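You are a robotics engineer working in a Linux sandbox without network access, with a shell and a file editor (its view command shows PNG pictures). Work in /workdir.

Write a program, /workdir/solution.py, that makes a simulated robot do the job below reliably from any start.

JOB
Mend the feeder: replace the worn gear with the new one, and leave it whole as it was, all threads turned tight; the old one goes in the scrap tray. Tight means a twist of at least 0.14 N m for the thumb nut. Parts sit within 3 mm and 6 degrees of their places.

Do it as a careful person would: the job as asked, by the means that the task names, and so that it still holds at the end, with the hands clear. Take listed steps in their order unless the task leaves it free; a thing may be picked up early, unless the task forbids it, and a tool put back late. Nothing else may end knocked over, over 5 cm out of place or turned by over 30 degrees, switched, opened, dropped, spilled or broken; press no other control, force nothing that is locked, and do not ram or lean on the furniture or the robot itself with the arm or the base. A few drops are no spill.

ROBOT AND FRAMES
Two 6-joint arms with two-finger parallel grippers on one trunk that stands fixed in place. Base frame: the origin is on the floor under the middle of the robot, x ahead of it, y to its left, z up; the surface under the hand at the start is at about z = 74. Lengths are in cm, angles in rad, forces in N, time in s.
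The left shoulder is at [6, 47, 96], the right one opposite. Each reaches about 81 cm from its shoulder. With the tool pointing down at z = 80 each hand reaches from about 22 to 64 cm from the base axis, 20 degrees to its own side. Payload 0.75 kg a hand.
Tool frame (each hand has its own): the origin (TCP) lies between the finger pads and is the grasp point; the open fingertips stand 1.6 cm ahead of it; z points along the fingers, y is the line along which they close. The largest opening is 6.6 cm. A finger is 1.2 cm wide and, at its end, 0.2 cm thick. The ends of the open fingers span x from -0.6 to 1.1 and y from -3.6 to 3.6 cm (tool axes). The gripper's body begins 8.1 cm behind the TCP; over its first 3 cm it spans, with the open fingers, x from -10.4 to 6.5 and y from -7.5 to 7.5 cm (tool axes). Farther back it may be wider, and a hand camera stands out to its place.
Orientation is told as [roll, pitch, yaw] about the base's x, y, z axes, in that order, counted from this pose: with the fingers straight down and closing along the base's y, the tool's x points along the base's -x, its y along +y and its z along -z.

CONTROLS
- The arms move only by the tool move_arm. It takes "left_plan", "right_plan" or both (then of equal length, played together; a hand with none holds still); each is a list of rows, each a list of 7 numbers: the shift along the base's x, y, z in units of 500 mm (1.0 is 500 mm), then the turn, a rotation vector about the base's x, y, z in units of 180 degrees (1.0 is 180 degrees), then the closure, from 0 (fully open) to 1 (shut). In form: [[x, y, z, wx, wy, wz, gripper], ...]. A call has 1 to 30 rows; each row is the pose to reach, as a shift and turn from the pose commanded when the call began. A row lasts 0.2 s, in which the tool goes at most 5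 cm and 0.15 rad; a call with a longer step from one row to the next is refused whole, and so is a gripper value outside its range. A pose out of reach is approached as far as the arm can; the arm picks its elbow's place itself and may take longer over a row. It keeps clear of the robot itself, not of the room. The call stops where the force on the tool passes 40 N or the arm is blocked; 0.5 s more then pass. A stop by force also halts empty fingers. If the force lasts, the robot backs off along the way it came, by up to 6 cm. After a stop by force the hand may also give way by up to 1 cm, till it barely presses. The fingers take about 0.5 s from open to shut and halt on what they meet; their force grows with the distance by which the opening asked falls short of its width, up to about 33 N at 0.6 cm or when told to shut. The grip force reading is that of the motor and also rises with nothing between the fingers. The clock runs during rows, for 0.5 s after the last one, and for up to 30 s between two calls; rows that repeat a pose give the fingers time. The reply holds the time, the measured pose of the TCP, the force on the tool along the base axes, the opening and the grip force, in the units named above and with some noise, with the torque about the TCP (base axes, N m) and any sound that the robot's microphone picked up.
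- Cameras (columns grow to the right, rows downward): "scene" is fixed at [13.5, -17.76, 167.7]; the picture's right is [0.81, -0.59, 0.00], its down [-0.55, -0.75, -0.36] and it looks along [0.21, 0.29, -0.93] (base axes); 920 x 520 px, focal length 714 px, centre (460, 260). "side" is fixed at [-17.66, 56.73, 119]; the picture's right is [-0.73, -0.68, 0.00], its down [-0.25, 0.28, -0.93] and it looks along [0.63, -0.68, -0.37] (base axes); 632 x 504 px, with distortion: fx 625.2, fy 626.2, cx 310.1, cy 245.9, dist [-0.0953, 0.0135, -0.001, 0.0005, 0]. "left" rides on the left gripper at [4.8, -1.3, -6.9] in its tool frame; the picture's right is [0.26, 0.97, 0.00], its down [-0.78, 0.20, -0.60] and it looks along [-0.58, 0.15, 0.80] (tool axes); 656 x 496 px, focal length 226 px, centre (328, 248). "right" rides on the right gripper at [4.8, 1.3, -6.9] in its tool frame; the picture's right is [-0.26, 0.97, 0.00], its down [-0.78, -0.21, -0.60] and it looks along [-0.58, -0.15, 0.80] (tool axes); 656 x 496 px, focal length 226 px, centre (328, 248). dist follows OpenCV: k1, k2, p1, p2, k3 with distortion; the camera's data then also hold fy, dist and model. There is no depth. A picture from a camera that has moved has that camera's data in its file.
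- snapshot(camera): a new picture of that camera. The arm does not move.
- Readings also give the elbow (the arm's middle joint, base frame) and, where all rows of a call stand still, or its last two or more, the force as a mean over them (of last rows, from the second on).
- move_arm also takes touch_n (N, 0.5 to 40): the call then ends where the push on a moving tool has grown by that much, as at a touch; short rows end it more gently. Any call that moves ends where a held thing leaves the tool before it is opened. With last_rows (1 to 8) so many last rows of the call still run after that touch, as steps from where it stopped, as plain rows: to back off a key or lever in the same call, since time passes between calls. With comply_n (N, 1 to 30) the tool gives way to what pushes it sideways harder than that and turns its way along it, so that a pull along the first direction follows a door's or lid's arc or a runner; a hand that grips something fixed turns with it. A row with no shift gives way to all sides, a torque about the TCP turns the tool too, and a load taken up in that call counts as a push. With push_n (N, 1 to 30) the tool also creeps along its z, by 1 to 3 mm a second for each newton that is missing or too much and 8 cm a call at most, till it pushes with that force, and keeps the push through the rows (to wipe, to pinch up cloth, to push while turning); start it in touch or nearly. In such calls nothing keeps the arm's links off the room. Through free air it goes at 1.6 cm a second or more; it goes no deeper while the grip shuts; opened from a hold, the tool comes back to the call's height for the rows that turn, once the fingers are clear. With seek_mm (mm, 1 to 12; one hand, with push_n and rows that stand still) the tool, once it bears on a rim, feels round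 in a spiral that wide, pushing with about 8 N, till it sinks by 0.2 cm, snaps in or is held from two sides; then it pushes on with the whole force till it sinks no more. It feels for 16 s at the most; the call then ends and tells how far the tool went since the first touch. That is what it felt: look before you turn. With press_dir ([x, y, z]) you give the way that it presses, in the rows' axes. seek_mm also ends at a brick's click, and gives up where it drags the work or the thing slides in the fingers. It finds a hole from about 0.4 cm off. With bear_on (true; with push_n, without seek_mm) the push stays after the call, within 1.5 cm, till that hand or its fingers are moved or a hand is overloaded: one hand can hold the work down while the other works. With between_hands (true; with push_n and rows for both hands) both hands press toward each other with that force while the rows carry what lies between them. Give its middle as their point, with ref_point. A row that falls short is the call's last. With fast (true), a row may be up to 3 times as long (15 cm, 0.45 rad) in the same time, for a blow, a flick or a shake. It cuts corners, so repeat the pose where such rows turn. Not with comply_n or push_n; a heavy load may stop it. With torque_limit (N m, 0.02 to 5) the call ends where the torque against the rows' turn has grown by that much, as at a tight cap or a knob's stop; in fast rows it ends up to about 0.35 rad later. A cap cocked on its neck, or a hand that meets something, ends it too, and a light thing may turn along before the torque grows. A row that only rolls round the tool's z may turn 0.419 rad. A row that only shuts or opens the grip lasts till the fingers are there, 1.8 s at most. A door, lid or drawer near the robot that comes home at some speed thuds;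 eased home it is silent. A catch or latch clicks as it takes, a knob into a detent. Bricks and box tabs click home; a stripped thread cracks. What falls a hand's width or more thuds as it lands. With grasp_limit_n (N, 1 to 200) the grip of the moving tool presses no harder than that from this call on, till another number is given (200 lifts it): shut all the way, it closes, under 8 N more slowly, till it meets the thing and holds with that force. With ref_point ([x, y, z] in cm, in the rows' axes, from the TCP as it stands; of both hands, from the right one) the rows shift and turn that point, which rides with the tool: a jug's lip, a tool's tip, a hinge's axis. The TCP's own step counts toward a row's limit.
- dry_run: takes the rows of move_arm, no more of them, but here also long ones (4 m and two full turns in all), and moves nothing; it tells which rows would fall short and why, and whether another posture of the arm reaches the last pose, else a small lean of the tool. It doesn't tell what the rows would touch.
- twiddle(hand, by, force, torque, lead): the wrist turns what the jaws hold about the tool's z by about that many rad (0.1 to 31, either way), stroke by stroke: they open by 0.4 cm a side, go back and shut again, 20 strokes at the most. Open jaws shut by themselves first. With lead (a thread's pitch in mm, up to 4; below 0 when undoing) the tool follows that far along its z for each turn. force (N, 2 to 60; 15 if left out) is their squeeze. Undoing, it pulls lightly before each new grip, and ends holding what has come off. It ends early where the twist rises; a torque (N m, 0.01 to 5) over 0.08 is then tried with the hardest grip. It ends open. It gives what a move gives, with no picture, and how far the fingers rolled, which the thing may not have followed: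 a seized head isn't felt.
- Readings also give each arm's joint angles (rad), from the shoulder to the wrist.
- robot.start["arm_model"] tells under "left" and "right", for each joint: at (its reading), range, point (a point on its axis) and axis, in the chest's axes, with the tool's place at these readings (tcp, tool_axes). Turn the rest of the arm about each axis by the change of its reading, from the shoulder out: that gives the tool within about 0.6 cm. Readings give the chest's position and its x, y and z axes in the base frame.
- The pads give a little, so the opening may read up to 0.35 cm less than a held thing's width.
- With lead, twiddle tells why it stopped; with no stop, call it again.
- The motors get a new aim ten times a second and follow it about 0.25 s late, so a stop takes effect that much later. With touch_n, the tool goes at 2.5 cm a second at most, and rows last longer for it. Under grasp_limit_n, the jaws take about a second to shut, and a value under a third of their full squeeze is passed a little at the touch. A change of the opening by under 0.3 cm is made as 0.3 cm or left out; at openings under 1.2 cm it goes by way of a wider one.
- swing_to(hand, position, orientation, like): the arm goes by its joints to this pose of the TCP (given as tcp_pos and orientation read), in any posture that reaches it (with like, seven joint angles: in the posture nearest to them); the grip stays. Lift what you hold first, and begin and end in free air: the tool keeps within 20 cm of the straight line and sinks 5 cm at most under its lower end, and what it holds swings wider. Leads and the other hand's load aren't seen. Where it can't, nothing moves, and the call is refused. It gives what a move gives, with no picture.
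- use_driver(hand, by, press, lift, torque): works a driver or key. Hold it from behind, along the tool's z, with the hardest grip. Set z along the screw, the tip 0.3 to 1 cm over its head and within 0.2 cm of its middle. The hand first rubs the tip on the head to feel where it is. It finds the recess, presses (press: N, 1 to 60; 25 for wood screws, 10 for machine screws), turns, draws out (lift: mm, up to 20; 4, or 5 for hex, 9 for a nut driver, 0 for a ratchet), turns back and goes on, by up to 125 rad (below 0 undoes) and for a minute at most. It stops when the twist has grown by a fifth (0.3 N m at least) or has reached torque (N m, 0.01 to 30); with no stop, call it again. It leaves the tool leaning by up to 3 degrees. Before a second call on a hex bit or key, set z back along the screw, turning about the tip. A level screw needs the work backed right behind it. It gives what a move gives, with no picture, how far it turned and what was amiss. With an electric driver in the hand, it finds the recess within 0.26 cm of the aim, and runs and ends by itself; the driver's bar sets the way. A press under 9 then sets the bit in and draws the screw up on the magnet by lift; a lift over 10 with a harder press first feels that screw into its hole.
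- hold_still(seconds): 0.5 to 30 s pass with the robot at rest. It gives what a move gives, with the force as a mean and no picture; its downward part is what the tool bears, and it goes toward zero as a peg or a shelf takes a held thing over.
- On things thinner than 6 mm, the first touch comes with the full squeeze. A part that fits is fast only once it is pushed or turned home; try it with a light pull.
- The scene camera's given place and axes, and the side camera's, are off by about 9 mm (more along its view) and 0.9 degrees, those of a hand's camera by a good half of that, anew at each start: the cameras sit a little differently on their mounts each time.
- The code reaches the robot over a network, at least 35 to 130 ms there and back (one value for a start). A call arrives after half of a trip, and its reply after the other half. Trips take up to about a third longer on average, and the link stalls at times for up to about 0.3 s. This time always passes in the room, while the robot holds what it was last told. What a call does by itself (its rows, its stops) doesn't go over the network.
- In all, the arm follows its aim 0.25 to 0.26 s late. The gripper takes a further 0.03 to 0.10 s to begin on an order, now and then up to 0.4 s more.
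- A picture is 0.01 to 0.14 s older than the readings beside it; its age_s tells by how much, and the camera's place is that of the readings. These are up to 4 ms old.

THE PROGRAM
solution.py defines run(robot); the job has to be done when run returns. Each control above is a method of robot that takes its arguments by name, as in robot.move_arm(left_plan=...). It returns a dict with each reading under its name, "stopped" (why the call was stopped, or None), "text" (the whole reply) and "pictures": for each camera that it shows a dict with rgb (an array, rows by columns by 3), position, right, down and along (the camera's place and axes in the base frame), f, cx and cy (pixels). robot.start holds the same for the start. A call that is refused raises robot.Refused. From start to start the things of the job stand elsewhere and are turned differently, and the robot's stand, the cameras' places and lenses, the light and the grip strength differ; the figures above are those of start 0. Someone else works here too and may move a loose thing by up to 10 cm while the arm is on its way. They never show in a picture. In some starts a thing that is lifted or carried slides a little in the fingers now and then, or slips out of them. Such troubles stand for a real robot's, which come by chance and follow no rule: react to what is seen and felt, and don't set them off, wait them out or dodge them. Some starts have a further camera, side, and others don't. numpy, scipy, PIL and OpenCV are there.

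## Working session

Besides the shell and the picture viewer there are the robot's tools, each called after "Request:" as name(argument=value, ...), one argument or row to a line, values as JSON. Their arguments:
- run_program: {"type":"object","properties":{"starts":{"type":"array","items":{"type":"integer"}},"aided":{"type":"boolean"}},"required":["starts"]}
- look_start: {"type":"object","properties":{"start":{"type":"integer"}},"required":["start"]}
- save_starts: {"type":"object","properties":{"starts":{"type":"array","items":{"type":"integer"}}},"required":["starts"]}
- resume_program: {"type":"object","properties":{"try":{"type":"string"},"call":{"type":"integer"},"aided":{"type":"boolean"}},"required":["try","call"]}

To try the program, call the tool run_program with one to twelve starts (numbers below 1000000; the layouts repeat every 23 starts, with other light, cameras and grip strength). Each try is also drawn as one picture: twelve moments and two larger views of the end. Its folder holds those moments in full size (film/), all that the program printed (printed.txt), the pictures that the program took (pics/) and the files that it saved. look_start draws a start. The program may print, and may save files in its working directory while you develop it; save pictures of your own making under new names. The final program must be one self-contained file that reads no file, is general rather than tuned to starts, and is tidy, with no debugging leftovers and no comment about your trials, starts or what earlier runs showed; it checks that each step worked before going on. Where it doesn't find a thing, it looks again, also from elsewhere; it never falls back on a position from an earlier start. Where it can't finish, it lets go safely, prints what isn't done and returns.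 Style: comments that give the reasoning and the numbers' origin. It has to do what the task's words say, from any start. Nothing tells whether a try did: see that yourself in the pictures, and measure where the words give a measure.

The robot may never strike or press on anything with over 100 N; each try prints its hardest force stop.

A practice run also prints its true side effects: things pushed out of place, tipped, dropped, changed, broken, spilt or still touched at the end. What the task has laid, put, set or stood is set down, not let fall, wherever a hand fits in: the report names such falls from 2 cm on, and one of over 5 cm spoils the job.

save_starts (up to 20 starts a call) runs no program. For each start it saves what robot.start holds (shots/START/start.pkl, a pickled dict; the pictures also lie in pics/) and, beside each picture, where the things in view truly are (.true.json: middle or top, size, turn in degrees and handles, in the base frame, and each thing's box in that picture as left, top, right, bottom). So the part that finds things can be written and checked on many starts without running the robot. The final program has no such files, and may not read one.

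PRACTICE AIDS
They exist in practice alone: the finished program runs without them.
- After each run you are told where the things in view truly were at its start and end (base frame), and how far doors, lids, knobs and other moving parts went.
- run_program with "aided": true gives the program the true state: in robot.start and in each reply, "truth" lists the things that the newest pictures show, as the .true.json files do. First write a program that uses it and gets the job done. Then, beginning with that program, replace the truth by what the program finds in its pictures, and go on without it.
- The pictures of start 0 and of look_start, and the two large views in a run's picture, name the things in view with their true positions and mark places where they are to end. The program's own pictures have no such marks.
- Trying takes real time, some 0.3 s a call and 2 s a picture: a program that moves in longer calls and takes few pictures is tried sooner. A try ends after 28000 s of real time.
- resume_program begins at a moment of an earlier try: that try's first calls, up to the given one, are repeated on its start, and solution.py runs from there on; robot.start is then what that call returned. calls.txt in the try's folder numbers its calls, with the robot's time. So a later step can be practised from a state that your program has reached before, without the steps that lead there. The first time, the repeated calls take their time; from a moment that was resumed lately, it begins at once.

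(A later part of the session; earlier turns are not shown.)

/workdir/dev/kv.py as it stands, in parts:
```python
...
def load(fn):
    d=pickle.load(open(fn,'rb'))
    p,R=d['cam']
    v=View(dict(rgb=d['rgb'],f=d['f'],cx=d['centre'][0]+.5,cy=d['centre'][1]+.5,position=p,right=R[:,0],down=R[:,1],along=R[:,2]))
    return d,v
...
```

```bash
cd /workdir && cat src/30_vision.py
```

```text
# ---------------------------------------------------------------- pictures

def ramp(value, zero, one):
    return np.clip((value - zero) / (one - zero), 0, 1)


class View:
    """A picture, and where its camera is believed to be (axes: right, down, along)."""

    def __init__(self, picture):
        self.rgb = np.asarray(picture['rgb'], np.float32)
        self.f, self.centre = picture['f'], np.array([picture['cx'], picture['cy']]) - 0.5
        axes = np.array([picture['right'], picture['down'], picture['along']], float).T
        self.pose = Pose(picture['position'], Rotation.from_matrix(axes).as_matrix())
        self.size = np.array(self.rgb.shape[1::-1])
        self.maps = {}

    def project(self, points):
        q = self.pose.inv() @ points
        return self.centre + self.f * q[..., :2] / np.maximum(q[..., 2:], 0.5)

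    def rays(self, pixels):
        xy = (np.asarray(pixels) - self.centre) / self.f
        return np.concatenate([xy, np.ones_like(xy[..., :1])], -1) @ self.pose.R.T

    def on_level(self, pixels, z):
        rays = self.rays(pixels)
        return self.pose.p + rays * (z - self.pose.p[2]) / np.minimum(rays[..., 2:], -1e-3)

    def inside(self, pixels, margin=5):
        return ((pixels > margin) & (pixels < self.size - 1 - margin)).all(-1)

    def likeness(self, stuff):
        """How much each pixel looks like this stuff, from 0 to 1; None for stuff without a colour."""
        if not self.maps:
            r, g, b = np.moveaxis(cv2.GaussianBlur(self.rgb, (0, 0), 0.8), -1, 0)
            total = r + g + b + 20
            self.maps = dict(
                yellow=ramp((g - b) / total, 0.03, 0.10) * ramp(g / (r + 1), 0.55, 0.68),
                red=ramp((r - g) / total, 0.08, 0.20) * ramp(g / (r + 1), 0.66, 0.52),
                blue=ramp((b - r) / total, 0.17, 0.28),
                brass=ramp((r - b) / total, 0.05, 0.14) * ramp(g / (r + 1), 0.45, 0.58),
                dark=ramp(np.maximum(np.maximum(r, g), b), 85, 50))
            self.maps['finger'] = self.maps['dark']
        return self.maps.get(stuff)


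class Outline:
    """The points of a body's outline that a view shows, with their normals in the picture.

    The outline of a convex piece is the hull of its projected corners. A point counts where
    the piece is the nearest thing just inside the line and other stuff lies just outside it.
    `others` are (model, pose) of whatever may hide the body or stand behind it.
    """

    def __init__(self, view, model, pose, others=(), step=3.0):
        solids = [piece for piece in model if isinstance(piece, Solid)]
        scene = [(piece, pose) for piece in solids]
        scene += [(piece, at) for other, at in others for piece in other if isinstance(piece, Solid)]
        stuffs = np.array([piece.stuff for piece, _ in scene] + ['air'])
        found = [self.of_solid(view, piece, pose, step, k) for k, piece in enumerate(solids) if piece.sharp]
        found += [self.of_ring(view, piece, pose, step) for piece in model if isinstance(piece, Ring)]
        owner, points, normals, self.source = (np.concatenate(column) for column in zip(*found))
        pixels = view.project(pose @ points)
        rays = view.rays(np.concatenate([pixels + s * normals for s in (-1.6, -0.3, 0.3, 1.6)]))
        depth = np.array([piece.entry(at.inv() @ view.pose.p, rays @ at.R) for piece, at in scene])
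        nearest = depth.min(0).reshape(4, -1)
        first = np.where(np.isfinite(nearest), depth.argmin(0).reshape(4, -1), -1)
        edge = ((first[0] == owner) & (first[1] == owner) & (stuffs[first[2]] == stuffs[first[3]])
                & (stuffs[first[2]] != stuffs[owner]) & (stuffs[first[2]] != 'finger'))
        own_depth = (view.pose.inv() @ (pose @ points))[:, 2]
        ring = (owner < 0) & (first[1] < len(solids)) & (nearest.min(0) > own_depth - 0.25)
        keep = np.where(owner < 0, ring, edge) & view.inside(pixels)
        self.points, self.pixels, self.normals = points[keep], pixels[keep], normals[keep]
        self.stuff, self.source = np.where(owner < 0, 'ring', stuffs[owner])[keep], self.source[keep]

    @staticmethod
    def of_solid(view, solid, pose, step, index):
        corners = view.project(pose @ solid.points)
        a = cv2.convexHull(corners.astype(np.float32), returnPoints=False)[:, 0]
        b = np.roll(a, -1)
        sides = corners[b] - corners[a]
        lengths = np.linalg.norm(sides, axis=1) + 1e-9
        ends = np.r_[0, np.cumsum(lengths)]
        along = np.arange(step / 2, ends[-1], max(step, ends[-1] / 400))
        k = np.searchsorted(ends, along, side='right') - 1
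        share = ((along - ends[k]) / lengths[k])[:, None]
        normals = sides[k][:, ::-1] * [1, -1] / lengths[k, None]
        normals *= np.sign(((corners[a[k]] - corners.mean(0)) * normals).sum(1))[:, None]
        points = solid.points[a[k]] * (1 - share) + solid.points[b[k]] * share
        return np.full(len(k), index), points, normals, np.c_[np.full(len(k), index), a[k], b[k], share]

    @staticmethod
    def of_ring(view, ring, pose, step):
        scale = view.f / length(pose @ ring.centre - view.pose.p)
        angles = np.linspace(0, 2 * np.pi, max(10, int(2 * np.pi * ring.radius * scale / step)), endpoint=False)
        outward = np.c_[np.cos(angles), np.sin(angles), 0 * angles]
        points = ring.centre + ring.radius * outward
        pixels = view.project(pose @ points)
        tangents = np.roll(pixels, -1, 0) - np.roll(pixels, 1, 0)
        normals = tangents[:, ::-1] * [1, -1] / (np.linalg.norm(tangents, axis=1, keepdims=True) + 1e-9)
        normals *= np.sign(((pixels - pixels.mean(0)) * normals).sum(1))[:, None]
        return np.full(len(angles), -1), points, normals, np.c_[np.full(len(angles), -1), np.full(len(angles), ring.tag if hasattr(ring, 'tag') else 0), angles, angles]

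    def edges(self, view, reach):
        """The colour step nearest to each point along its normal: offset (px), and whether there is one."""
        s = np.arange(-reach - 1.5, reach + 1.51, 0.5)
        profile = 0
        for aside in (-1, 0, 1):
            at = self.pixels + aside * self.normals[:, ::-1] * [1, -1]
            at = (at[:, None] + s[:, None] * self.normals[:, None]).astype(np.float32)
            profile = profile + cv2.remap(view.rgb, at[..., 0], at[..., 1], cv2.INTER_CUBIC,
                                          borderMode=cv2.BORDER_REPLICATE) / 3
        step, s = np.linalg.norm(profile[:, 3:] - profile[:, :-3], axis=2), s[:-3] + 0.75
        peak = (step[:, 1:-1] >= step[:, :-2]) & (step[:, 1:-1] > step[:, 2:]) & (step[:, 1:-1] > 12)
        merit = peak * np.minimum(step[:, 1:-1], 60) * np.exp(-0.5 * (s[1:-1] / reach) ** 2)
        i, j = np.arange(len(step)), merit.argmax(1) + 1
        before, here, after = step[i, j - 1], step[i, j], step[i, j + 1]
        return s[j] + 0.25 * (before - after) / np.minimum(before - 2 * here + after, -1e-3), peak.any(1)

    def match(self, view, reach):
        """How well the outline fits at each shift of up to `reach` px: colour steps across it,
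        and the stuff's own colour inside but not outside."""
        pad = reach + 4
        if view.maps.get('pad') != pad:
            smooth = cv2.GaussianBlur(view.rgb, (0, 0), 1.0)
            view.likeness('dark')
            view.maps['pad'] = pad
            view.maps['slopes'] = [np.pad(np.gradient(smooth, axis=k), ((pad, pad), (pad, pad), (0, 0))) for k in (1, 0)]
        dx, dy = view.maps['slopes']
        colours = {stuff: np.pad(view.likeness(stuff), pad) for stuff in set(self.stuff)
                   if view.likeness(stuff) is not None}

        def around(image, pixel):
            u, v = np.round(pixel).astype(int) + pad
            return image[v - reach:v + reach + 1, u - reach:u + reach + 1]

        score = np.zeros((2 * reach + 1,) * 2)
        for pixel, normal, stuff in zip(self.pixels, self.normals, self.stuff):
            across = around(dx, pixel) * normal[0] + around(dy, pixel) * normal[1]
            step = np.minimum(np.sqrt((across ** 2).sum(-1)) / 14, 1)
            if stuff in colours:
                step = 0.4 * step + 0.6 * (around(colours[stuff], pixel - 2.2 * normal)
                                           - around(colours[stuff], pixel + 2.2 * normal))
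            score += step
        return score / max(len(self.pixels), 12)


def search(view, model, poses, others, reach):
    """The best of these poses when each may slide across the view by `reach` px, and its score."""
    best = (-1.0, poses[0])
    for pose in poses:
        score = Outline(view, model, pose, others, step=5.0).match(view, reach)
        v, u = np.unravel_index(score.argmax(), score.shape)
        if score[v, u] > best[0]:
            middle = pose @ np.mean([s.points.mean(0) for s in model if isinstance(s, Solid)], axis=0)
            ray = view.rays(view.project(middle) + [u - reach, v - reach])
            swing = Pose(R=turn_onto(middle - view.pose.p, ray))
            best = (score[v, u], Pose(view.pose.p) @ swing @ Pose(-view.pose.p) @ pose)
    return best[1], best[0]


class Fit:
    """A body's pose, drawn onto the edges in a view by robust least squares.

    `expected` and `spread` (a twist's standard deviations, or their covariance) hold what the
    picture leaves open. `share` is the part of the outline that found an edge within a pixel,
    `weight` what the picture tells about the twist (an inverse covariance).
    """

    def __init__(self, view, model, start, expected, spread, others=(), reaches=(4, 3, 2, 1.5)):
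        spread = np.asarray(spread, float)
        prior = np.linalg.inv(spread if spread.ndim == 2 else np.diag(spread ** 2))
        self.pose, self.share, self.count, self.weight = start, 0.0, 0, np.zeros((6, 6))
        for reach in reaches:
            outline = Outline(view, model, self.pose, others)
            if len(outline.points) < 8:
                self.share = 0.0
                return
            offsets, there = outline.edges(view, reach)
            edges = outline.pixels + offsets[:, None] * outline.normals

            def misses(pose):
                return ((view.project(pose @ outline.points) - edges) * outline.normals).sum(1)

            for _ in range(4):
                miss = misses(self.pose)
                slope = np.array([misses(self.pose.plus(e)) - miss for e in 1e-4 * np.eye(6)]).T / 1e-4
                # Neighbouring points err alike, so each counts as good to one pixel only.
                weights = there / (1 + (miss / (0.4 * reach)) ** 2)
                self.weight = slope.T @ (weights[:, None] * slope)
                pull = slope.T @ (weights * miss) + prior @ self.pose.minus(expected)
                self.pose = self.pose.plus(-np.linalg.solve(self.weight + prior, pull))
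            good = there & (np.abs(misses(self.pose)) < 1.0)
            self.share, self.count = good.mean(), int(good.sum())
```

```bash
cd /workdir && cat src/40_hand.py
```

```text
# ---------------------------------------------------------------- a hand

class Trouble(Exception):
    """A step that can't be done."""


# Command minus reading, per joint (rad): its mean under the arm's own weight, and the friction's
# dead band to either side of that. Measured by stepping the arm to and fro in free air.
SAG = np.array([0.0, -0.023, -0.010, 0.0, 0.0, 0.0])
PLAY = np.array([0.004, 0.016, 0.008, 0.002, 0.003, 0.007])
WRIST = 20.0        # from the TCP back to the wrist's centre
STRAIGHT = 0.45     # least reading of the elbow, which is straight at 0.21
OPENING = 6.7       # opening per unit of closure, with the pads just touching at closure 0.99


class Hand:
    """An arm with its gripper and camera, steered by where the tool truly is.

    The readings are off by joint zero errors, and the camera by its mount. Those are estimated
    (a Kalman filter) from every picture that shows the feeder or the fingers. The state is:
    6 joint offsets, the mount's twist in the tool frame, and a shift of the arm's base.
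    """

    def __init__(self, robot, side):
        self.robot, self.side, self.sign = robot, side, 1 if side == 'left' else -1
        model, chest = robot.start['arm_model'][side], np.array(robot.start['chest position'])
        self.joints = [j for j, axis in enumerate(model['axis']) if any(axis)]
        self.zero = np.array(model['at'])[self.joints]
        self.limits = np.array(model['range'])[self.joints] + [0.06, -0.06]
        self.limits[2, 0] = STRAIGHT
        self.axes = [unit(model['axis'][j]) for j in self.joints]
        self.pivots = [chest + model['point'][j] for j in self.joints]
        self.home = Pose(chest + model['tcp'], Rotation.from_matrix(np.array(model['tool_axes']).T).as_matrix())
        self.shoulder = self.pivots[1]
        axes = np.array([[0.2562, 0.9666, 0], [-0.7755, 0.2055, -0.597], [-0.577, 0.153, 0.8023]])
        axes[[0, 1, 2], [0, 1, 1]] *= self.sign
        self.given_mount = Pose([4.8, -1.3 * self.sign, -6.9], Rotation.from_matrix(axes.T).as_matrix())
        self.error = np.zeros(15)
        self.doubt = np.diag(np.r_[np.array([2.5, 1, 1, 3, 3, 3]) * DEG, [0.45] * 3, [0.4 * DEG] * 3, 1.5, 1.5, 0.4] ** 2)
        self.closure, self.held, self.grip = 0.0, None, None
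        self.q = np.array(robot.start[side + '_joint angles'])[self.joints]
        self.take(robot.start)
        self.command = self.q + SAG / 2
        # A picture's data give the read pose too, but for a fixed offset.
        seen = View(robot.start['pictures'][side]).pose @ self.given_mount.inv()
        self.picture_offset = self.chain(self.q)[0].minus(seen)

    # ---- kinematics

    def chain(self, q):
        """The tool's pose at these joint angles, and its twist per joint."""
        pose, axes, pivots = Pose(), [], []
        for axis, pivot, angle in zip(self.axes, self.pivots, q - self.zero):
            axes.append(pose.R @ axis)
            pivots.append(pose @ pivot)
            R = turn(axis * angle)
            pose = pose @ Pose(pivot - R @ pivot, R)
        pose = pose @ self.home
        return pose, np.r_[np.cross(axes, pose.p - np.array(pivots)).T, np.transpose(axes)]

    def solve(self, pose, q, limits=None):
        """Joint angles for a pose. At a joint's limit the place goes first and the tool leans."""
        scale = np.array([1, 1, 1, 1.5, 1.5, 1.5])
        low, high = (-np.inf, np.inf) if limits is None else limits.T
        for _ in range(40):
            at, jacobian = self.chain(q)
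            miss, jacobian = scale * pose.minus(at), scale[:, None] * jacobian
            free = np.ones(6, bool)
            for _ in range(2):
                J = jacobian * free
                step = np.linalg.solve(J.T @ J + 1e-3 * np.eye(6), J.T @ miss)
                free &= ~(((q <= low) & (step < 0)) | ((q >= high) & (step > 0)))
            last, q = q, np.clip(q + step * min(1, 0.3 / (np.abs(step).max() + 1e-9)), low, high)
            if np.abs(q - last).max() < 2e-5:
                break
        return q

    def true_pose(self, q, error=None):
        error = self.error if error is None else error
        return self.chain(q + error[:6])[0].shifted(error[12:])

    def angles_for(self, pose, q=None):
        """The readings at which the tool truly has this pose."""
        q = (self.q if q is None else q) + self.error[:6]
        return self.solve(pose.shifted(-self.error[12:]), q, self.limits + self.error[:6, None]) - self.error[:6]

    def camera(self, error=None):
        error = self.error if error is None else error
        return self.true_pose(self.q, error) @ self.given_mount.plus(error[6:12])

    @property
    def pose(self):
        return self.true_pose(self.q)

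    @property
    def mount(self):
        return self.given_mount.plus(self.error[6:12])

    # ---- readings and their errors

    def take(self, reply):
        """Note a reply. The joint readings are coarse; the TCP's reading gives finer angles."""
        def read(name):
            return reply[f'{self.side}_{name}']
        R = Rotation.from_euler('xyz', read('orientation')).as_matrix() @ TOOL_DOWN
        self.moved_to(self.refined(Pose(read('tcp_pos'), R), np.array(read('joint angles'))[self.joints]))
        self.width, self.squeeze = read('width'), read('grip_force')
        self.force = np.array(reply.get(self.side + '_mean force', read('wrist_force')))
        self.torque, self.reply = np.array(read('wrist_torque')), reply
        return reply

    def refined(self, pose, q):
        at, jacobian = self.chain(q)
        J = jacobian / np.r_[[0.01] * 3, [0.001] * 3][:, None]
        miss = pose.minus(at) / np.r_[[0.01] * 3, [0.001] * 3]
        return q + np.linalg.solve(J.T @ J + np.eye(6) / 0.004 ** 2, J.T @ miss)

    def moved_to(self, q):
        """The links bend differently in another posture, so old pictures count for less there."""
        way = length(self.chain(q)[0].p - self.chain(self.q)[0].p) + 3 * abs(q[5] - self.q[5])
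        drift = np.r_[np.array([0.01, 0.015, 0.015, 0.03, 0.03, 0.02]) * DEG, np.zeros(6), [0.004] * 3]
        self.doubt = self.doubt + np.diag(drift ** 2) * way
        self.q = q

    def sensitivity(self, measure):
        now = measure(self.error)
        return np.array([measure(self.error + e).minus(now) for e in 1e-4 * np.eye(15)]).T / 1e-4

    def learn(self, measure, fit, floor):
        """Correct the errors so that measure(errors), a pose, comes to what a fit has found."""
        H = self.sensitivity(measure)
        noise = np.linalg.inv(fit.weight + 1e-6 * np.eye(6)) + np.diag(np.square(floor))
        gain = self.doubt @ H.T @ np.linalg.inv(H @ self.doubt @ H.T + noise)
        self.error = self.error + gain @ fit.pose.minus(measure(self.error))
        self.doubt = (np.eye(15) - gain @ H) @ self.doubt
        self.doubt = (self.doubt + self.doubt.T) / 2

    def look(self):
        view = View(self.robot.snapshot(camera=self.side)['pictures'][self.side])
        self.moved_to(self.refined((view.pose @ self.given_mount.inv()).plus(self.picture_offset), self.q))
        view.pose = self.camera()
        return view

    def in_the_way(self):
        """What rides with the hand and hides things from its camera."""
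        riders = [(fingers(self.width), self.pose)]
        return riders + ([(MODEL[self.held], self.pose @ self.grip)] if self.held else [])

    def see_fingers(self, view):
        """Find the camera's mount from where the fingers show."""
        model, tool, camera = fingers(self.width), self.pose, view.pose
        starts = [tool.shifted(camera.R[:, 2] * d) for d in (-0.8, -0.4, 0, 0.4, 0.8)]
        start, score = search(view, model, starts, (), 36)
        start = Pose(start @ [0, 0, TIP] - tool.R[:, 2] * TIP, tool.R)
        fit = Fit(view, model, start, tool, [0.5] * 3 + [0.4 * DEG] * 3, reaches=(6, 4, 3, 2, 1.5))
        LOG('fingers', self.side, score, fit.share, fit.count, fit.pose.minus(tool))  #dbg
        if fit.share < 0.7:
            return False
        self.learn(lambda e: camera @ self.given_mount.plus(e[6:12]).inv(), fit, [0.02] * 3 + [0.2 * DEG] * 3)
        view.pose = self.camera()
        return True

    def see_fixed(self, view, model, place, others=()):
        """Correct the errors from a body whose place is known."""
        camera, others = view.pose, list(others) + self.in_the_way()

        def shown(error):
            return camera @ self.camera(error).inv() @ place

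        H = self.sensitivity(shown)
        spread = 4 * H @ self.doubt @ H.T + np.diag(np.square([0.1] * 3 + [0.5 * DEG] * 3))
        scale = view.f / length(place.p - camera.p)
        reach = int(np.clip(scale * np.sqrt(np.trace(spread[:3, :3])), 6, 60))
        starts = [place]
        if reach > 15:
            middle = Pose(place.p + 5 * UP)
            starts = [middle @ Pose(unit(middle.p - camera.p) * d, turn(UP * a * DEG)) @ middle.inv() @ place
                      for a in (-7, -3.5, 0, 3.5, 7) for d in (-1, 0, 1)]
        start, score = search(view, model, starts, others, reach)
        fit = Fit(view, model, start, place, spread, others, (6, 5, 4, 3, 2, 1.5) if reach > 15 else (3, 2, 1.5))
        LOG('fixed', self.side, reach, score, fit.share, fit.count, (fit.pose @ [0, 0, 8] - place @ [0, 0, 8]), fit.pose.minus(place)[3:] / DEG)  #dbg
        if fit.share < 0.6 or fit.count < 50:
            return False
        self.learn(shown, fit, [0.01] * 3 + [0.1 * DEG] * 3)
        view.pose = self.camera()
        return True

    # ---- motion

    def send(self, commands, **options):
        """Play joint commands as rows, with more rows put between them where a step is too long."""
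        waypoints = [self.chain(self.command)[0]]
        for command in commands:
            last = waypoints[-1]
            twist = self.chain(command)[0].minus(last)
            n = max(1, int(np.ceil(max(length(twist[:3]) / 4.5, length(twist[3:]) / 0.14))))
            waypoints += [last.plus(twist * (i + 1) / n) for i in range(n)]
        for i in range(0, len(waypoints) - 1, 30):
            origin, part = waypoints[i], waypoints[i + 1:i + 31]
            rows = [np.r_[pose.minus(origin) / np.repeat([50, np.pi], 3), self.closure].tolist() for pose in part]
            q0 = self.q  #dbg
            self.take(self.robot.move_arm(**{self.side + '_plan': rows}, **options))
            REC(self, q0, commands[-1], options)  #dbg
            if self.reply['stopped']:
                LOG('STOPPED', self.reply['stopped'])  #dbg
                self.command = self.q.copy()
                return False
        self.command = np.array(commands[-1])
        return True

    def swing(self, q):
        """Go to these joint angles. After that the command is known exactly."""
        like = np.zeros(len(self.reply[self.side + '_joint angles']))
        like[self.joints] = q
        pose = self.chain(q)[0]
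        orientation = Rotation.from_matrix(pose.R @ TOOL_DOWN).as_euler('xyz')
        self.take(self.robot.swing_to(hand=self.side, position=pose.p.tolist(), orientation=orientation.tolist(),
                                      like=like.tolist()))
        self.command = self.q.copy() if self.reply['stopped'] else q

    def travel(self, *poses, pace=3.0):
        """Go through free air along straight lines, to within a few millimetres."""
        q, last, steps = self.q, self.pose, []
        for pose in poses:
            twist = pose.minus(last)
            roll = wrap(pose.yaw) - wrap(last.yaw)
            if abs(roll) > np.pi / 2:       # never round the back, where the wrist's stop is
                twist[3:] = Rotation.from_matrix(pose.R @ (turn(UP * roll) @ last.R).T).as_rotvec()
            else:
                roll = 0.0
            n = max(2, int(np.ceil(max(length(twist[:3]) / pace, (length(twist[3:]) + abs(roll)) / 0.13))))
            for share in np.arange(1, n + 1) / n:
                before, q = q, self.angles_for(last.plus(np.r_[0, 0, 0, UP * roll * share]).plus(twist * share), q)
                steps.append(q + SAG + 0.6 * np.clip((q - before) / 0.003, -1, 1) * PLAY)
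            last = pose
        if not self.send(steps + steps[-1:]):
            raise Trouble(f'the {self.side} arm was stopped on its way: {self.reply["stopped"]}')

    def step(self, goal, point, rise):
        """Rise by so much (sink, if below 0) while a point of the tool is steered over its place in `goal`.

        The wrist has the least friction, so it takes out the last 0.15 cm, and the lean that this
        leaves is put up with to 1 degree. Errors are taken out by 0.6 per step, as joints slip in
        jerks. Where the base or the shoulder has to turn round, its command skips the dead band.
        """
        now, aim = self.pose, self.true_pose(self.angles_for(goal))
        miss, spin = 0.6 * (goal @ point - now @ point)[:2], 0.6 * aim.minus(now)[3:]
        coarse = beyond(miss, 0.6 * 0.15)
        R = turn(np.r_[beyond(spin[:2], 0.6 * DEG), beyond(spin[2:], 0.15 * DEG)]) @ now.R
        way = self.angles_for(Pose(now @ point + np.r_[coarse, rise] - R @ point, R)) - self.q
        wrist = self.chain(self.q + self.error[:6])[1][:, 3:5]
        lever = wrist[:3] + np.cross(wrist[3:].T, now.R @ point).T
        way[3:5] += np.linalg.solve(lever[:2], miss - coarse)
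        wish = [np.sign(way[0]) * (abs(way[0]) > 0.0007), -np.sign(rise), 0, 0, 0, 0]
        lacking = SAG + 0.6 * PLAY * wish - (self.command - self.q)
        slack = np.where(lacking * wish > 0, lacking, 0)
        rows = max(1, int(abs(rise) / 0.3))
        return self.send([self.command + slack + way * (i + 1) / rows for i in range(rows)])

    def aside(self, pose, point=(0, 0, TIP)):
        return length((pose @ point - self.pose @ point)[:2])

    def relax(self):
        """Put every joint's command in the middle of its dead band: the tool then pushes nowhere."""
        self.send([self.q + SAG])

    @property
    def bearing(self):
        """The upward force on the tool as the shoulder alone tells it; the elbow's friction drops out."""
        arm = self.chain(self.q)[0] @ [0, 0, -WRIST] - self.shoulder
        return self.force[2] - arm[2] * (self.force[:2] @ arm[:2]) / (arm[:2] @ arm[:2])

    def set_opening(self, width, **options):
        self.closure = float(np.clip(0.99 - width / OPENING, 0, 1))
        self.send([self.command] * 2, **options)

    def roll(self, angle, pace=0.4, **options):
        """Turn the last joint alone; more than 0 is anticlockwise from above. False if it was stopped."""
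        while abs(angle) > 1e-4:
            part = np.clip(angle, -min(3.0, 30 * pace), min(3.0, 30 * pace))
            n, axis = int(np.ceil(abs(part) / pace - 1e-6)), self.chain(self.command)[1][3:, 5]
            rows = [[0, 0, 0, *(axis * part * (i + 1) / n / np.pi), self.closure] for i in range(n)]
            q0 = self.q  #dbg
            self.take(self.robot.move_arm(**{self.side + '_plan': rows}, **options))
            self.command = self.q.copy() if self.reply['stopped'] else self.command + [0, 0, 0, 0, 0, part]
            REC(self, q0, self.command, options)  #dbg
            if self.reply['stopped']:
                LOG('STOPPED', self.reply['stopped'])  #dbg
                return False
            angle -= part
        return True
```

```bash
cd /workdir && cat dev/e8.py; echo ------------; cat dev/e9.py; echo -----------; cat dev/e10.py
```

```text
NAMES=dict(wheel='feed wheel',nut='thumb nut',cover='feeder cover',worn='worn gear',new='new gear')
GRASP=dict(wheel=(0.25,4.4),nut=(0.45,3.2),cover=(0.2,4.8),worn=(1.15,2.6),new=(1.15,3.0))
ENTRY=dict(wheel=9.45,nut=8.97,cover=9.45,new=9.45,worn=9.45)
def run(robot):
    try: run1(robot)
    finally: DUMP()
def run1(robot):
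    c=np.array(TRUE(robot.start,'feed wheel')['centre']); F=upright([c[0],c[1],BENCH])
    G=np.array(TRUE(robot.start,'new gear')['centre'])
    side='left' if c[1]>2 else 'right'
    H=Hand(robot,side); O=Hand(robot,'right' if side=='left' else 'left')
    O.swing(pointing_down([28,O.sign*45,100])); H.take(O.reply); H.swing(pointing_down([30,H.sign*20,100]))
    on=['worn','cover','nut','wheel']; loose=dict(new=Pose(G-UP)); Y=-np.pi/2
    def model():
        M=list(MODEL['frame'])
        for n in on:
            M+=[Solid(s.stuff,s.points+SEATS[n],s.sharp and n=='cover') for s in MODEL[n] if isinstance(s,Solid)]
        return M
    def see(tag,part=None):
        v=H.look(); H.see_fixed(v,model(),F); kw={}
        if H.held:
            P=H.pose@H.grip; R=H.pose.R; B=np.kron(np.eye(2),R); S=B@np.diag(np.square([.3,.04,.12,1*DEG,3*DEG,1*DEG]))@B.T
            f=Fit(v,MODEL[H.held],P,P,S,[(fingers(H.width),H.pose),(model(),F)])
            g=H.pose.inv()@f.pose; LOG('held',H.held,f.share,f.count,g.p,g.minus(H.grip)[3:]/DEG); H.grip=g
        if part:
            P=loose[part]; oth=[(fingers(H.width),H.pose),(model(),F)]
            st_,sc=search(v,MODEL[part],[P],oth,25)
            f=Fit(v,MODEL[part],st_,P,[1,1,.1,.01,.01,.05],oth); LOG('part',part,sc,f.share,f.count,f.pose.p-F.p); loose[part]=upright(f.pose.p,f.pose.yaw); kw=dict(name=part,part=f.pose)
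        KEEP(tag,v,H,on=list(on),F=F,**kw)
        return v
    def st(tag):
        P=H.pose@H.grip if H.held else H.pose@Pose([0,0,TIP],TOOL_DOWN)
        LOG(tag,'t',H.reply['time_s'],'p',P.p-F.p,'lean',P.R[:2,2]/DEG,'B',H.bearing,'F',H.force,'Tz',H.torque[2],'w',H.width,'lead',((H.command-H.q)*1000).round(),[l for l in H.reply['text'].split('\n') if not l.startswith(('left','right','chest','time'))])
    def tr(n):
        t=TRUE(robot.snapshot(camera=side),NAMES[n]); LOG('   true',n,t and (np.array(t['centre'])-F.p,t['yaw'],t['tilt']))
    def point(): return H.grip.p if H.held else np.array([0,0,TIP])
    def slide(T,step=0.3,limit=6.5,log=True):
        pt=point(); zt=(T@pt)[2]
        for i in range(40):
            dz=zt-(H.pose@pt)[2]
            if abs(dz)<0.1 or (i and dz*sg<0): return True
            sg=np.sign(dz)
            H.step(T.shifted(UP*(np.clip(dz,-step,step)-dz)),pt)
            if log: st('   s')
            if sg<0 and H.bearing>limit: return False
    def settle(T,within=0.06):
        pt=point()
        for i in range(8):
            if H.aside(T,pt)<within: break
            H.step(T.shifted(UP*((H.pose@pt)[2]-(T@pt)[2])),pt); st('   c')
    def high(T,z=14.5): return Pose([*T.p[:2],BENCH+z],T.R)
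    def over(T,dz): H.travel(high(H.pose),high(T),T.shifted(UP*dz))
    def pick(n):
        P=F@Pose(SEATS[n]) if n in on else loose[n]
        def T(): return pointing_down((P if n in on else loose[n]).p+UP*(GRASP[n][0]+TIP),Y+(loose[n].yaw if n=='cover' and n not in on else 0))
        H.set_opening(GRASP[n][1]); over(T(),3.5); see(n+'_a',None if n in on else n)
        slide(T().shifted(1.5*UP),0.5); see(n+'_b',None if n in on else n); slide(T()); 
        H.set_opening(-1); st('shut'); P=P if n in on else loose[n]
        return P
    def took(n,P):
        H.held=n; H.grip=H.pose.inv()@P; H.grip.p[1]=0
        if n in on: on.remove(n)
    def lift(dz):
        T=H.pose; slide(T.shifted(UP*dz),0.45)
    def release(n):
        H.relax(); H.set_opening(GRASP[n][1]); P=H.pose@H.grip; H.held=None; st('open'); H.travel(H.pose.shifted(UP*3.5)); return P
    def park(n,xy):
        P=H.pose@H.grip; T=upright(F@[*xy,0],P.yaw+Y-H.pose.yaw)@H.grip.inv()
        over(T,1.5); slide(T.shifted(-UP)); P=release(n); loose[n]=upright([*P.p[:2],BENCH],P.yaw); see(n+'_left',n); tr(n)
    def seat_pose(n,off=(0,0),z=None):
        P=H.pose@H.grip; p=np.array(SEATS[n],float); p[:2]+=off
        if z: p[2]=z
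        return upright(F@p,0 if n=='cover' else P.yaw+Y-H.pose.yaw)@H.grip.inv()
    def insert(n,tests=()):
        e=ENTRY[n]; over(seat_pose(n,z=e),2.0); see(n+'_i'); slide(seat_pose(n,z=e+0.9)); see(n+'_j'); tr(n)
        for off in tests:
            slide(seat_pose(n,off,e+0.3),log=False); settle(seat_pose(n,off,e+0.3)); LOG('TEST',n,off); st('  at')
            T=seat_pose(n,off,e-0.45); c0=H.command
            for i in range(6):
                H.send([H.command+H.angles_for(H.pose.shifted(-0.25*UP))-H.q]); st('   t')
                if H.bearing>8 or (H.pose@H.grip).p[2]<BENCH+e-0.4: break
            tr(n); H.relax(); slide(seat_pose(n,z=e+1.3),log=False); see(n+'_k')
        slide(seat_pose(n,z=e+0.3)); settle(seat_pose(n,z=e+0.3)); slide(seat_pose(n).shifted(-0.6*UP),0.25); tr(n)
    H.travel(pointing_down(F@[-6,0,18])); v=H.look(); H.see_fingers(v); H.see_fixed(v,model(),F)
    H.set_opening(3.0); v=H.look(); H.see_fingers(v); H.set_opening(5)
    H.travel(pointing_down(F@[-4,0,13])); see('c1')
    spots=SPOTS
    P=pick('wheel'); took('wheel',P); z0=H.pose.p[2]
    for i in range(30):
        H.send([H.command+H.angles_for(H.pose.shifted(0.3*UP))-H.q]); st('  pull')
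        if H.pose.p[2]-z0>0.25: break
    lift(1.2); see('wheel_e'); park('wheel',spots[0])
    P=pick('nut'); T=pointing_down(P.p+UP*(GRASP['nut'][0]+TIP),Y); q5=H.q[5]; rolled=0
    for k in range(12):
        a=2.9-H.q[5]; H.roll(a); rolled+=a; st('rolled'); z0=H.pose.p[2]; off=False
        for i in range(8):
            H.send([H.command+H.angles_for(H.pose.shifted(0.5*UP))-H.q]); st('  test')
            if H.pose.p[2]-z0>0.3: off=True; break
            if H.bearing<-10: break
        if off: break
        H.relax(); H.set_opening(3.2); H.roll(-2.9-H.q[5]); st('back')
        T2=pointing_down(T.p+UP*0.08*rolled/6.28,H.pose.yaw); slide(T2,log=False); settle(T2,0.08); H.set_opening(-1); st('shut')
    LOG('rolled',rolled)
    took('nut',Pose(H.pose@[0,0,TIP+GRASP['nut'][0]])); lift(1.0); H.roll(q5-H.q[5]); see('nut_e'); tr('nut'); park('nut',spots[1])
    P=pick('cover'); took('cover',P); lift(2.8); see('cover_e'); park('cover',spots[2])
    P=pick('worn'); took('worn',P); lift(4.9); see('worn_e'); park('worn',spots[3])
    P=pick('new'); took('new',P); lift(1.5); see('new_e'); insert('new',[(.1,0),(0,.15),(-.2,0),(0,-.25)]); release('new'); on.append('new'); see('new_on'); tr('new')
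    P=pick('cover'); took('cover',P); lift(1.5); see('cover_e'); insert('cover',[(.1,0),(0,.15),(-.2,0),(0,-.25)]); release('cover'); on.append('cover'); see('cover_on'); tr('cover')
    P=pick('nut'); took('nut',P); lift(1.5); see('nut_e'); insert('nut',[(.1,0),(0,.15),(-.2,0),(0,-.25)])
    H.roll(2.9-H.q[5]); st('backroll'); tr('nut'); rolled=0
    for k in range(12):
        q5=H.q[5]; ok=H.roll(-2.9-H.q[5],pace=0.1,torque_limit=0.1); rolled+=H.q[5]-q5; st('rolled'); LOG(rolled); tr('nut')
        if not ok: break
        z0=H.pose.p[2]
        if k==0:
            for i in range(8):
                H.send([H.command+H.angles_for(H.pose.shifted(0.5*UP))-H.q]); st('  test')
                if H.pose.p[2]-z0>0.3 or H.bearing<-10: break
        H.relax(); H.set_opening(3.2); H.roll(2.9-H.q[5]); H.held=None
        T2=pointing_down(T.p+UP*max(0,0.45+0.08*rolled/6.28),H.pose.yaw); slide(T2,log=False); settle(T2,0.08); H.set_opening(-1); st('shut')
    H.held=None; H.relax(); H.set_opening(3.2); H.roll(2.0-H.q[5]); T2=pointing_down(T.p,H.pose.yaw); slide(T2,log=False); settle(T2,0.08); H.set_opening(-1); q5=H.q[5]
    for i in range(60):
        H.roll(-0.02); st(f'  tw {H.q[5]-q5:.3f}')
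        if 'heard' in H.reply['text']: break
    tr('nut'); H.relax(); H.set_opening(3.2); H.travel(H.pose.shifted(3.5*UP)); on.append('nut')
    P=pick('wheel'); took('wheel',P); lift(1.5); see('wheel_e'); insert('wheel',[(.1,0),(0,.15),(-.2,0),(0,-.25)])
    for i in range(16):
        H.send([H.command+H.angles_for(H.pose.shifted(-0.2*UP))-H.q]); st('  press')
        if H.bearing>30: break
    tr('wheel'); release('wheel'); on.append('wheel'); see('end')
SPOTS=[(-10,-3),(-9,3),(0,12),(-15,-1)]
------------

NAMES=dict(wheel='feed wheel',nut='thumb nut',cover='feeder cover',worn='worn gear',new='new gear')
GRASP=dict(wheel=(0.25,4.4),nut=(0.45,3.2),cover=(0.2,4.8),worn=(1.15,2.6),new=(1.15,3.0))
ENTRY=dict(wheel=9.45,nut=8.97,cover=9.45,new=9.45,worn=9.45)
def run(robot):
    try: run1(robot)
    finally: DUMP()
def run1(robot):
    c=np.array(TRUE(robot.start,'feed wheel')['centre']); F=upright([c[0],c[1],BENCH])
    G=np.array(TRUE(robot.start,'new gear')['centre'])
    side='left' if c[1]>2 else 'right'
    H=Hand(robot,side); O=Hand(robot,'right' if side=='left' else 'left')
    O.swing(O.angles_for(pointing_down([28,O.sign*45,100]))); H.take(O.reply); H.swing(H.angles_for(pointing_down([30,H.sign*20,100])))
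    on=['worn','cover','nut','wheel']; loose=dict(new=Pose(G-UP)); Y=-np.pi/2
    def model():
        M=list(MODEL['frame'])
        for n in on:
            M+=[Solid(s.stuff,s.points+SEATS[n],s.sharp and n=='cover') for s in MODEL[n] if isinstance(s,Solid)]
        return M
    def see(tag,part=None):
        v=H.look(); H.see_fixed(v,model(),F); kw={}
        if H.held:
            P=H.pose@H.grip; R=H.pose.R; B=np.kron(np.eye(2),R); S=B@np.diag(np.square([.3,.04,.12,1*DEG,3*DEG,1*DEG]))@B.T
            f=Fit(v,MODEL[H.held],P,P,S,[(fingers(H.width),H.pose),(model(),F)])
            g=H.pose.inv()@f.pose; LOG('held',H.held,f.share,f.count,g.p,g.minus(H.grip)[3:]/DEG); H.grip=g
        if part:
            P=loose[part]; oth=[(fingers(H.width),H.pose),(model(),F)]
            st_,sc=search(v,MODEL[part],[P],oth,25)
            f=Fit(v,MODEL[part],st_,P,[1,1,.1,.01,.01,.05],oth); LOG('part',part,sc,f.share,f.count,f.pose.p-F.p); loose[part]=upright(f.pose.p,f.pose.yaw); kw=dict(name=part,part=f.pose)
        KEEP(tag,v,H,on=list(on),F=F,**kw)
        return v
    def st(tag):
        P=H.pose@H.grip if H.held else H.pose@Pose([0,0,TIP],TOOL_DOWN)
        LOG(tag,'t',H.reply['time_s'],'p',P.p-F.p,'lean',P.R[:2,2]/DEG,'B',H.bearing,'F',H.force,'Tz',H.torque[2],'w',H.width,'lead',((H.command-H.q)*1000).round(),[l for l in H.reply['text'].split('\n') if not l.startswith(('left','right','chest','time'))])
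    def tr(n):
        t=TRUE(robot.snapshot(camera=side),NAMES[n]); LOG('   true',n,t and (np.array(t['centre'])-F.p,t['yaw'],t['tilt']))
    def point(): return H.grip.p if H.held else np.array([0,0,TIP])
    def slide(T,step=0.3,limit=6.5,log=True):
        pt=point(); zt=(T@pt)[2]
        for i in range(40):
            dz=zt-(H.pose@pt)[2]
            if abs(dz)<0.1 or (i and dz*sg<0): return True
            sg=np.sign(dz)
            H.step(T,pt,np.clip(dz,-step,step))
            if log: st('   s')
            if sg<0 and H.bearing>limit: return False
    def settle(T,within=0.06):
        pt=point()
        for i in range(8):
            if H.aside(T,pt)<within: break
            H.step(T,pt,0); st('   c')
    def high(T,z=14.5): return Pose([*T.p[:2],BENCH+z],T.R)
    def over(T,dz): H.travel(high(H.pose),high(T),T.shifted(UP*dz))
    def pick(n):
        P=F@Pose(SEATS[n]) if n in on else loose[n]
        def T(): return pointing_down((P if n in on else loose[n]).p+UP*(GRASP[n][0]+TIP),Y+(loose[n].yaw if n=='cover' and n not in on else 0))
        H.set_opening(GRASP[n][1]); over(T(),3.5); see(n+'_a',None if n in on else n)
        slide(T().shifted(1.5*UP),0.5); see(n+'_b',None if n in on else n); slide(T()); 
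        H.set_opening(-1); st('shut'); P=P if n in on else loose[n]
        return P
    def took(n,P):
        H.held=n; H.grip=H.pose.inv()@P; H.grip.p[1]=0
        if n in on: on.remove(n)
    def lift(dz):
        T=H.pose; slide(T.shifted(UP*dz),0.45)
    def release(n):
        H.relax(); H.set_opening(GRASP[n][1]); P=H.pose@H.grip; H.held=None; st('open'); H.travel(H.pose.shifted(UP*3.5)); return P
    def park(n,xy):
        P=H.pose@H.grip; T=upright(F@[*xy,0],P.yaw+Y-H.pose.yaw)@H.grip.inv()
        over(T,1.5); slide(T.shifted(-UP)); P=release(n); loose[n]=upright([*P.p[:2],BENCH],P.yaw); see(n+'_left',n); tr(n)
    def seat_pose(n,off=(0,0),z=None):
        P=H.pose@H.grip; p=np.array(SEATS[n],float); p[:2]+=off
        if z: p[2]=z
        return upright(F@p,0 if n=='cover' else P.yaw+Y-H.pose.yaw)@H.grip.inv()
    def insert(n,tests=()):
        e=ENTRY[n]; over(seat_pose(n,z=e),2.0); see(n+'_i'); slide(seat_pose(n,z=e+0.9)); see(n+'_j'); tr(n)
        for off in tests:
            slide(seat_pose(n,off,e+0.3),log=False); settle(seat_pose(n,off,e+0.3)); LOG('TEST',n,off); st('  at')
            T=seat_pose(n,off,e-0.45); c0=H.command
            for i in range(6):
                H.send([H.command+H.angles_for(H.pose.shifted(-0.25*UP))-H.q]); st('   t')
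                if H.bearing>8 or (H.pose@H.grip).p[2]<BENCH+e-0.4: break
            tr(n); H.relax(); slide(seat_pose(n,z=e+1.3),log=False); see(n+'_k')
        slide(seat_pose(n,z=e+0.3)); settle(seat_pose(n,z=e+0.3)); slide(seat_pose(n).shifted(-0.6*UP),0.25); tr(n)
    H.travel(pointing_down(F@[-6,0,18])); v=H.look(); H.see_fingers(v); H.see_fixed(v,model(),F)
    H.set_opening(3.0); v=H.look(); H.see_fingers(v); H.set_opening(5)
    H.travel(pointing_down(F@[-4,0,13])); see('c1')
    spots=SPOTS
    P=pick('wheel'); took('wheel',P); z0=H.pose.p[2]
    for i in range(30):
        H.send([H.command+H.angles_for(H.pose.shifted(0.3*UP))-H.q]); st('  pull')
        if H.pose.p[2]-z0>0.25: break
    lift(1.2); see('wheel_e'); park('wheel',spots[0])
    T=pointing_down(F@SEATS['nut']+UP*(0.3+TIP),Y)
    def regrip(q5,force=200,z=0):
        H.relax(); H.set_opening(3.2); H.travel(H.pose.shifted(3.5*UP)); c=H.command.copy(); c[5]=q5; H.swing(c); st('swung')
        T2=pointing_down(T.p+UP*z,H.pose.yaw); slide(T2.shifted(UP*1.5),0.5); slide(T2); H.set_opening(-1,grasp_limit_n=force); st('shut'); LOG(H.squeeze)
    def twist(n,d,tag):
        q5=H.q[5]
        for i in range(n):
            H.roll(d); t=TRUE(robot.snapshot(camera=side),'thumb nut') if i%4==3 else None
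            LOG(tag,f'{H.q[5]-q5:.3f} lead {H.command[5]-H.q[5]:.3f} Tz {H.torque[2]:.2f} w {H.width}',t and t['yaw'],[l for l in H.reply['text'].split('\n') if 'heard' in l])
    H.set_opening(3.2); over(T,3.5); see('nut_a')
    regrip(0.0); tr('nut'); twist(12,0.02,'undo'); H.roll(2.5); tr('nut')
    for force,pace in ((200,0.05),(8,0.1),(12,0.2),(200,0.1)):
        LOG('TRY',force,pace)
        regrip(1.5,force); q5=H.q[5]; H.roll(-4.0,pace=pace,torque_limit=0.08); st(f'stopped {H.q[5]-q5:.3f}'); tr('nut')
        regrip(0.0); twist(12,0.02,'undo'); H.roll(2.5); tr('nut')
    regrip(1.5,8); q5=H.q[5]; H.roll(-4.0,pace=0.2); st(f'slipped {H.q[5]-q5:.3f}'); tr('nut')
    regrip(1.5); twist(48,-0.02,'tighten'); tr('nut')
    regrip(0.0); twist(16,0.02,'undo')
    H.relax(); H.set_opening(3.2); H.travel(H.pose.shifted(3.5*UP))
SPOTS=[(-10,-3),(-9,3),(0,12),(-15,-1)]
-----------

def run(robot):
    hands=[Hand(robot,s) for s in ('left','right')]
    for H in hands: H.swing(H.angles_for(pointing_down([28,H.sign*45,100])))
    r=robot.snapshot(camera='scene')
    _pk.dump((r['pictures']['scene'],r['truth']),open('scene.pkl','wb'))
```

```bash
cd /workdir && cat dev/kv.py dev/mont.py dev/p.sh; ls runs; ls runs/013_start0 shots/0 shots/0/pics; python3 - <<'E'
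import pickle,numpy as np,cv2
p,t=pickle.load(open('runs/013_start0/scene.pkl','rb'))
print({k:v for k,v in p.items() if k!='rgb'})
for x in t: print(x)
ims=[pickle.load(open(f'runs/013_start{i}/scene.pkl','rb'))[0]['rgb'] for i in range(12)]
print([i.shape for i in ims])
E
```

```text
"""kv.py out cols scale crop files... : montage of k*.pkl; env OV=1 overlays the model"""
import sys, os, pickle, numpy as np, cv2
src=''.join(open('/workdir/src/'+f).read() for f in ['00_dbg.py','10_geometry.py','20_models.py','30_vision.py'])
exec(src)
def load(fn):
    d=pickle.load(open(fn,'rb'))
    p,R=d['cam']
    v=View(dict(rgb=d['rgb'],f=d['f'],cx=d['centre'][0]+.5,cy=d['centre'][1]+.5,position=p,right=R[:,0],down=R[:,1],along=R[:,2]))
    return d,v
if __name__=='__main__':
    out,cols,scale,crop=sys.argv[1],int(sys.argv[2]),float(sys.argv[3]),sys.argv[4]
    ims=[]
    for fn in sys.argv[5:]:
        d,v=load(fn)
        im=d['rgb'].copy()
        x0,y0,x1,y1=(0,0,im.shape[1],im.shape[0]) if crop=='-' else map(int,crop.split(','))
        im=cv2.resize(im[y0:y1,x0:x1],None,fx=scale,fy=scale,interpolation=cv2.INTER_CUBIC)
        if os.environ.get('OV'):
            bodies=[]
            if 'tool' in d: bodies.append((fingers(d['width']),Pose(*d['tool'])))
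            if d.get('held'): bodies.append((MODEL[d['held']],Pose(*d['tool'])@Pose(*d['grip'])))
            if 'F' in d:
                F=Pose(*d['F']); bodies.append((MODEL['frame'],F))
                for n in d.get('on',[]): bodies.append((MODEL[n],F@Pose(SEATS[n])))
            if 'part' in d: bodies.append((MODEL[d['name']],Pose(*d['part'])))
            for i,(m,p) in enumerate(bodies):
                m=[Solid(s.stuff,s.points,s.sharp or s.stuff=='steel') if isinstance(s,Solid) else s for s in m]
                try: o=Outline(v,m,p,bodies[:i]+bodies[i+1:],step=2.5)
                except Exception as e: continue
                for u in o.pixels:
                    cv2.circle(im,tuple(np.round(((u+.5)-[x0,y0])*scale-.5).astype(int).tolist()),0 if scale<3 else 1,(0,255,0),-1)
        cv2.putText(im,os.path.basename(fn)[:-4],(4,14),0,0.45,(255,255,0),1)
        ims.append(im)
    while len(ims)%cols: ims.append(ims[0]*0)
    cv2.imwrite(out,np.vstack([np.hstack(ims[i:i+cols]) for i in range(0,len(ims),cols)])[...,::-1])
import sys,pickle,numpy as np
from PIL import Image,ImageDraw
def load(f):
    if f.endswith('.pkl'): return Image.fromarray(pickle.load(open(f,'rb'))['pic']['rgb'])
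    return Image.open(f).convert('RGB')
# usage: mont.py out cols scale crop(x0,y0,x1,y1|-) files...
out,cols,sc,crop=sys.argv[1],int(sys.argv[2]),float(sys.argv[3]),sys.argv[4]
ims=[]
for f in sys.argv[5:]:
    im=load(f)
    if crop!='-': im=im.crop(tuple(map(int,crop.split(','))))
    im=im.resize((int(im.width*sc),int(im.height*sc)),Image.LANCZOS if sc<1 else Image.BICUBIC)
    ImageDraw.Draw(im).text((3,3),f.split('/')[-1],fill=(0,255,0)); ims.append(im)
w=max(i.width for i in ims);h=max(i.height for i in ims)
W=Image.new('RGB',(w*cols,h*((len(ims)+cols-1)//cols)))
for i,im in enumerate(ims): W.paste(im,((i%cols)*w,(i//cols)*h))
W.save(out)
#!/bin/bash
sed -e "s/\['stops so far[^]]*\]//; s/\[\]//" /workdir/runs/$1*/printed.txt > /workdir/v/p.txt; wc -l /workdir/v/p.txt
003_start0
004_start0
004_start13
004_start2
004_start7
005_start0
005_start2
006_start20
006_start7
007_start6
008_start6
009_start6
010_start6
011_start6
012_start6
013_start0
013_start1
013_start10
013_start11
013_start2
013_start3
013_start4
013_start5
013_start6
013_start7
013_start8
013_start9
runs/013_start0:
calls.txt
film
film.png
pics
printed.txt
scene.pkl
solution.py

shots/0:
pics
start.pkl

shots/0/pics:
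000_left.json
000_left.png
000_left.true.json
000_right.json
000_right.png
000_right.true.json
000_scene.json
000_scene.png
000_scene.true.json
000_side.json
000_side.png
000_side.true.json
{'position': array([ 13.5 , -17.76, 167.7 ]), 'right': array([ 0.805 , -0.5932,  0.    ]), 'down': array([-0.5542, -0.7521, -0.3566]), 'along': array([ 0.2115,  0.287 , -0.9343]), 'f': 714.3, 'cx': 460.0, 'cy': 260.0, 'age_s': 0.06}
{'name': 'new gear', 'centre': [28.9, 13.4, 75.4], 'size': [2.1, 2.1, 2.0], 'yaw': -53.0, 'tilt': 0, 'foot_top_z': [74.4, 76.4]}
{'name': 'feeder cover', 'centre': [41.0, 5.0, 81.6], 'size': [8.4, 3.4, 0.8], 'yaw': -90.0, 'tilt': 0, 'foot_top_z': [81.2, 82.0]}
{'name': 'thumb nut', 'centre': [41.0, 1.7, 82.7], 'size': [2.2, 2.2, 1.4], 'yaw': -90.0, 'tilt': 0, 'foot_top_z': [82.0, 83.4]}
{'name': 'feed wheel', 'centre': [41.0, 5.0, 83.2], 'size': [3.2, 3.2, 1.6], 'yaw': -90.0, 'tilt': 0, 'foot_top_z': [82.4, 84.0]}
{'name': 'worn gear', 'centre': [41.0, 5.0, 80.0], 'size': [2.1, 2.1, 2.0], 'yaw': -90.0, 'tilt': 0, 'foot_top_z': [79.0, 81.0]}
{'name': 'scrap tray', 'top': [41.4, -10.9, 74.4], 'size': [9.2, 9.2], 'yaw': -109.0}
{'name': 'red fuse', 'centre': [37.5, 40.8, 75.8], 'size': [1.9, 0.5, 1.9], 'yaw': -90.0, 'tilt': 0, 'foot_top_z': [74.8, 76.7]}
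{'name': 'blue fuse', 'centre': [37.5, 35.2, 75.8], 'size': [1.9, 0.5, 1.9], 'yaw': -90.0, 'tilt': 0, 'foot_top_z': [74.8, 76.7]}
{'name': 'terminal block', 'centre': [43.0, 40.8, 75.8], 'size': [2.0, 1.4, 2.2], 'yaw': -90.0, 'tilt': 0, 'foot_top_z': [74.7, 76.9]}
{'name': 'fan bridge', 'centre': [27.0, 59.0, 74.7], 'size': [15.2, 4.2, 1.5], 'yaw': -87.0, 'tilt': 0, 'foot_top_z': [74.0, 75.5]}
{'name': 'terminal block', 'centre': [43.0, 35.2, 75.8], 'size': [2.0, 1.4, 2.2], 'yaw': -90.0, 'tilt': 0, 'foot_top_z': [74.7, 76.9]}
{'name': 'module stand', 'centre': [43.0, 38.0, 74.7], 'size': [11.5, 16.0, 1.5], 'yaw': -90.0, 'tilt': 0, 'foot_top_z': [74.0, 75.5]}
{'name': 'memory card', 'centre': [48.5, 38.0, 76.2], 'size': [2.4, 0.2, 3.2], 'yaw': -90.0, 'tilt': 0, 'foot_top_z': [74.6, 77.8]}
{'name': 'printer controller', 'centre': [43.5, 59.0, 76.5], 'size': [23.0, 17.6, 5.0], 'yaw': -90.0, 'tilt': 0, 'foot_top_z': [74.0, 79.0]}
{'name': 'spares dish', 'centre': [28.9, 13.4, 74.6], 'size': [8.5, 8.5, 1.2], 'yaw': -53.0, 'tilt': 0, 'foot_top_z': [74.0, 75.2]}
{'name': 'stepper driver', 'centre': [38.5, 76.6, 75.7], 'size': [1.5, 2.0, 2.3], 'yaw': -86.0, 'tilt': 0, 'foot_top_z': [74.6, 76.9]}
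[(520, 920, 3), (520, 920, 3), (520, 920, 3), (520, 920, 3), (520, 920, 3), (520, 920, 3), (520, 920, 3), (520, 920, 3), (520, 920, 3), (520, 920, 3), (520, 920, 3), (520, 920, 3)]
```

```bash
cd /workdir && python3 - <<'E'
import pickle,numpy as np,cv2
ims=[pickle.load(open(f'runs/013_start{i}/scene.pkl','rb'))[0]['rgb'] for i in range(12)]
for k in range(3):
    a=ims[4*k:4*k+4]
    cv2.imwrite(f'v/s{k}.png',np.vstack([np.hstack(a[:2]),np.hstack(a[2:])])[...,::-1])
for i in range(12):
    p=pickle.load(open(f'runs/013_start{i}/scene.pkl','rb'))[0]; print(i,p['position'],p['along'],p['f'])
E
```

```text
0 [ 13.5  -17.76 167.7 ] [ 0.2115  0.287  -0.9343] 714.3
1 [ 21.43  -4.15 168.53] [ 0.2792  0.1745 -0.9442] 714.3
2 [ 18.1   17.88 170.92] [ 0.1733  0.0389 -0.9841] 611.1
3 [  1.66  25.89 200.9 ] [ 0.3039 -0.0958 -0.9479] 714.3
4 [1.0000e-02 1.7590e+01 2.0103e+02] [ 0.2455 -0.1336 -0.9602] 714.3
5 [  7.5  -10.17 168.29] [ 0.2919  0.2807 -0.9143] 714.3
6 [ 23.02  22.   172.15] [ 0.1645 -0.1204 -0.979 ] 550.7
7 [ 14.71  -4.62 167.61] [ 0.237  -0.0145 -0.9714] 692.5
8 [  3.73  13.82 166.41] [ 0.3182 -0.1762 -0.9315] 606.8
9 [  4.21  18.81 206.1 ] [ 0.2471 -0.0612 -0.9671] 714.3
10 [  8.14  -9.65 168.51] [ 0.2738  0.1347 -0.9523] 629.5
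11 [ 39.2   14.44 173.98] [-0.0617  0.035  -0.9975] 553.4
```

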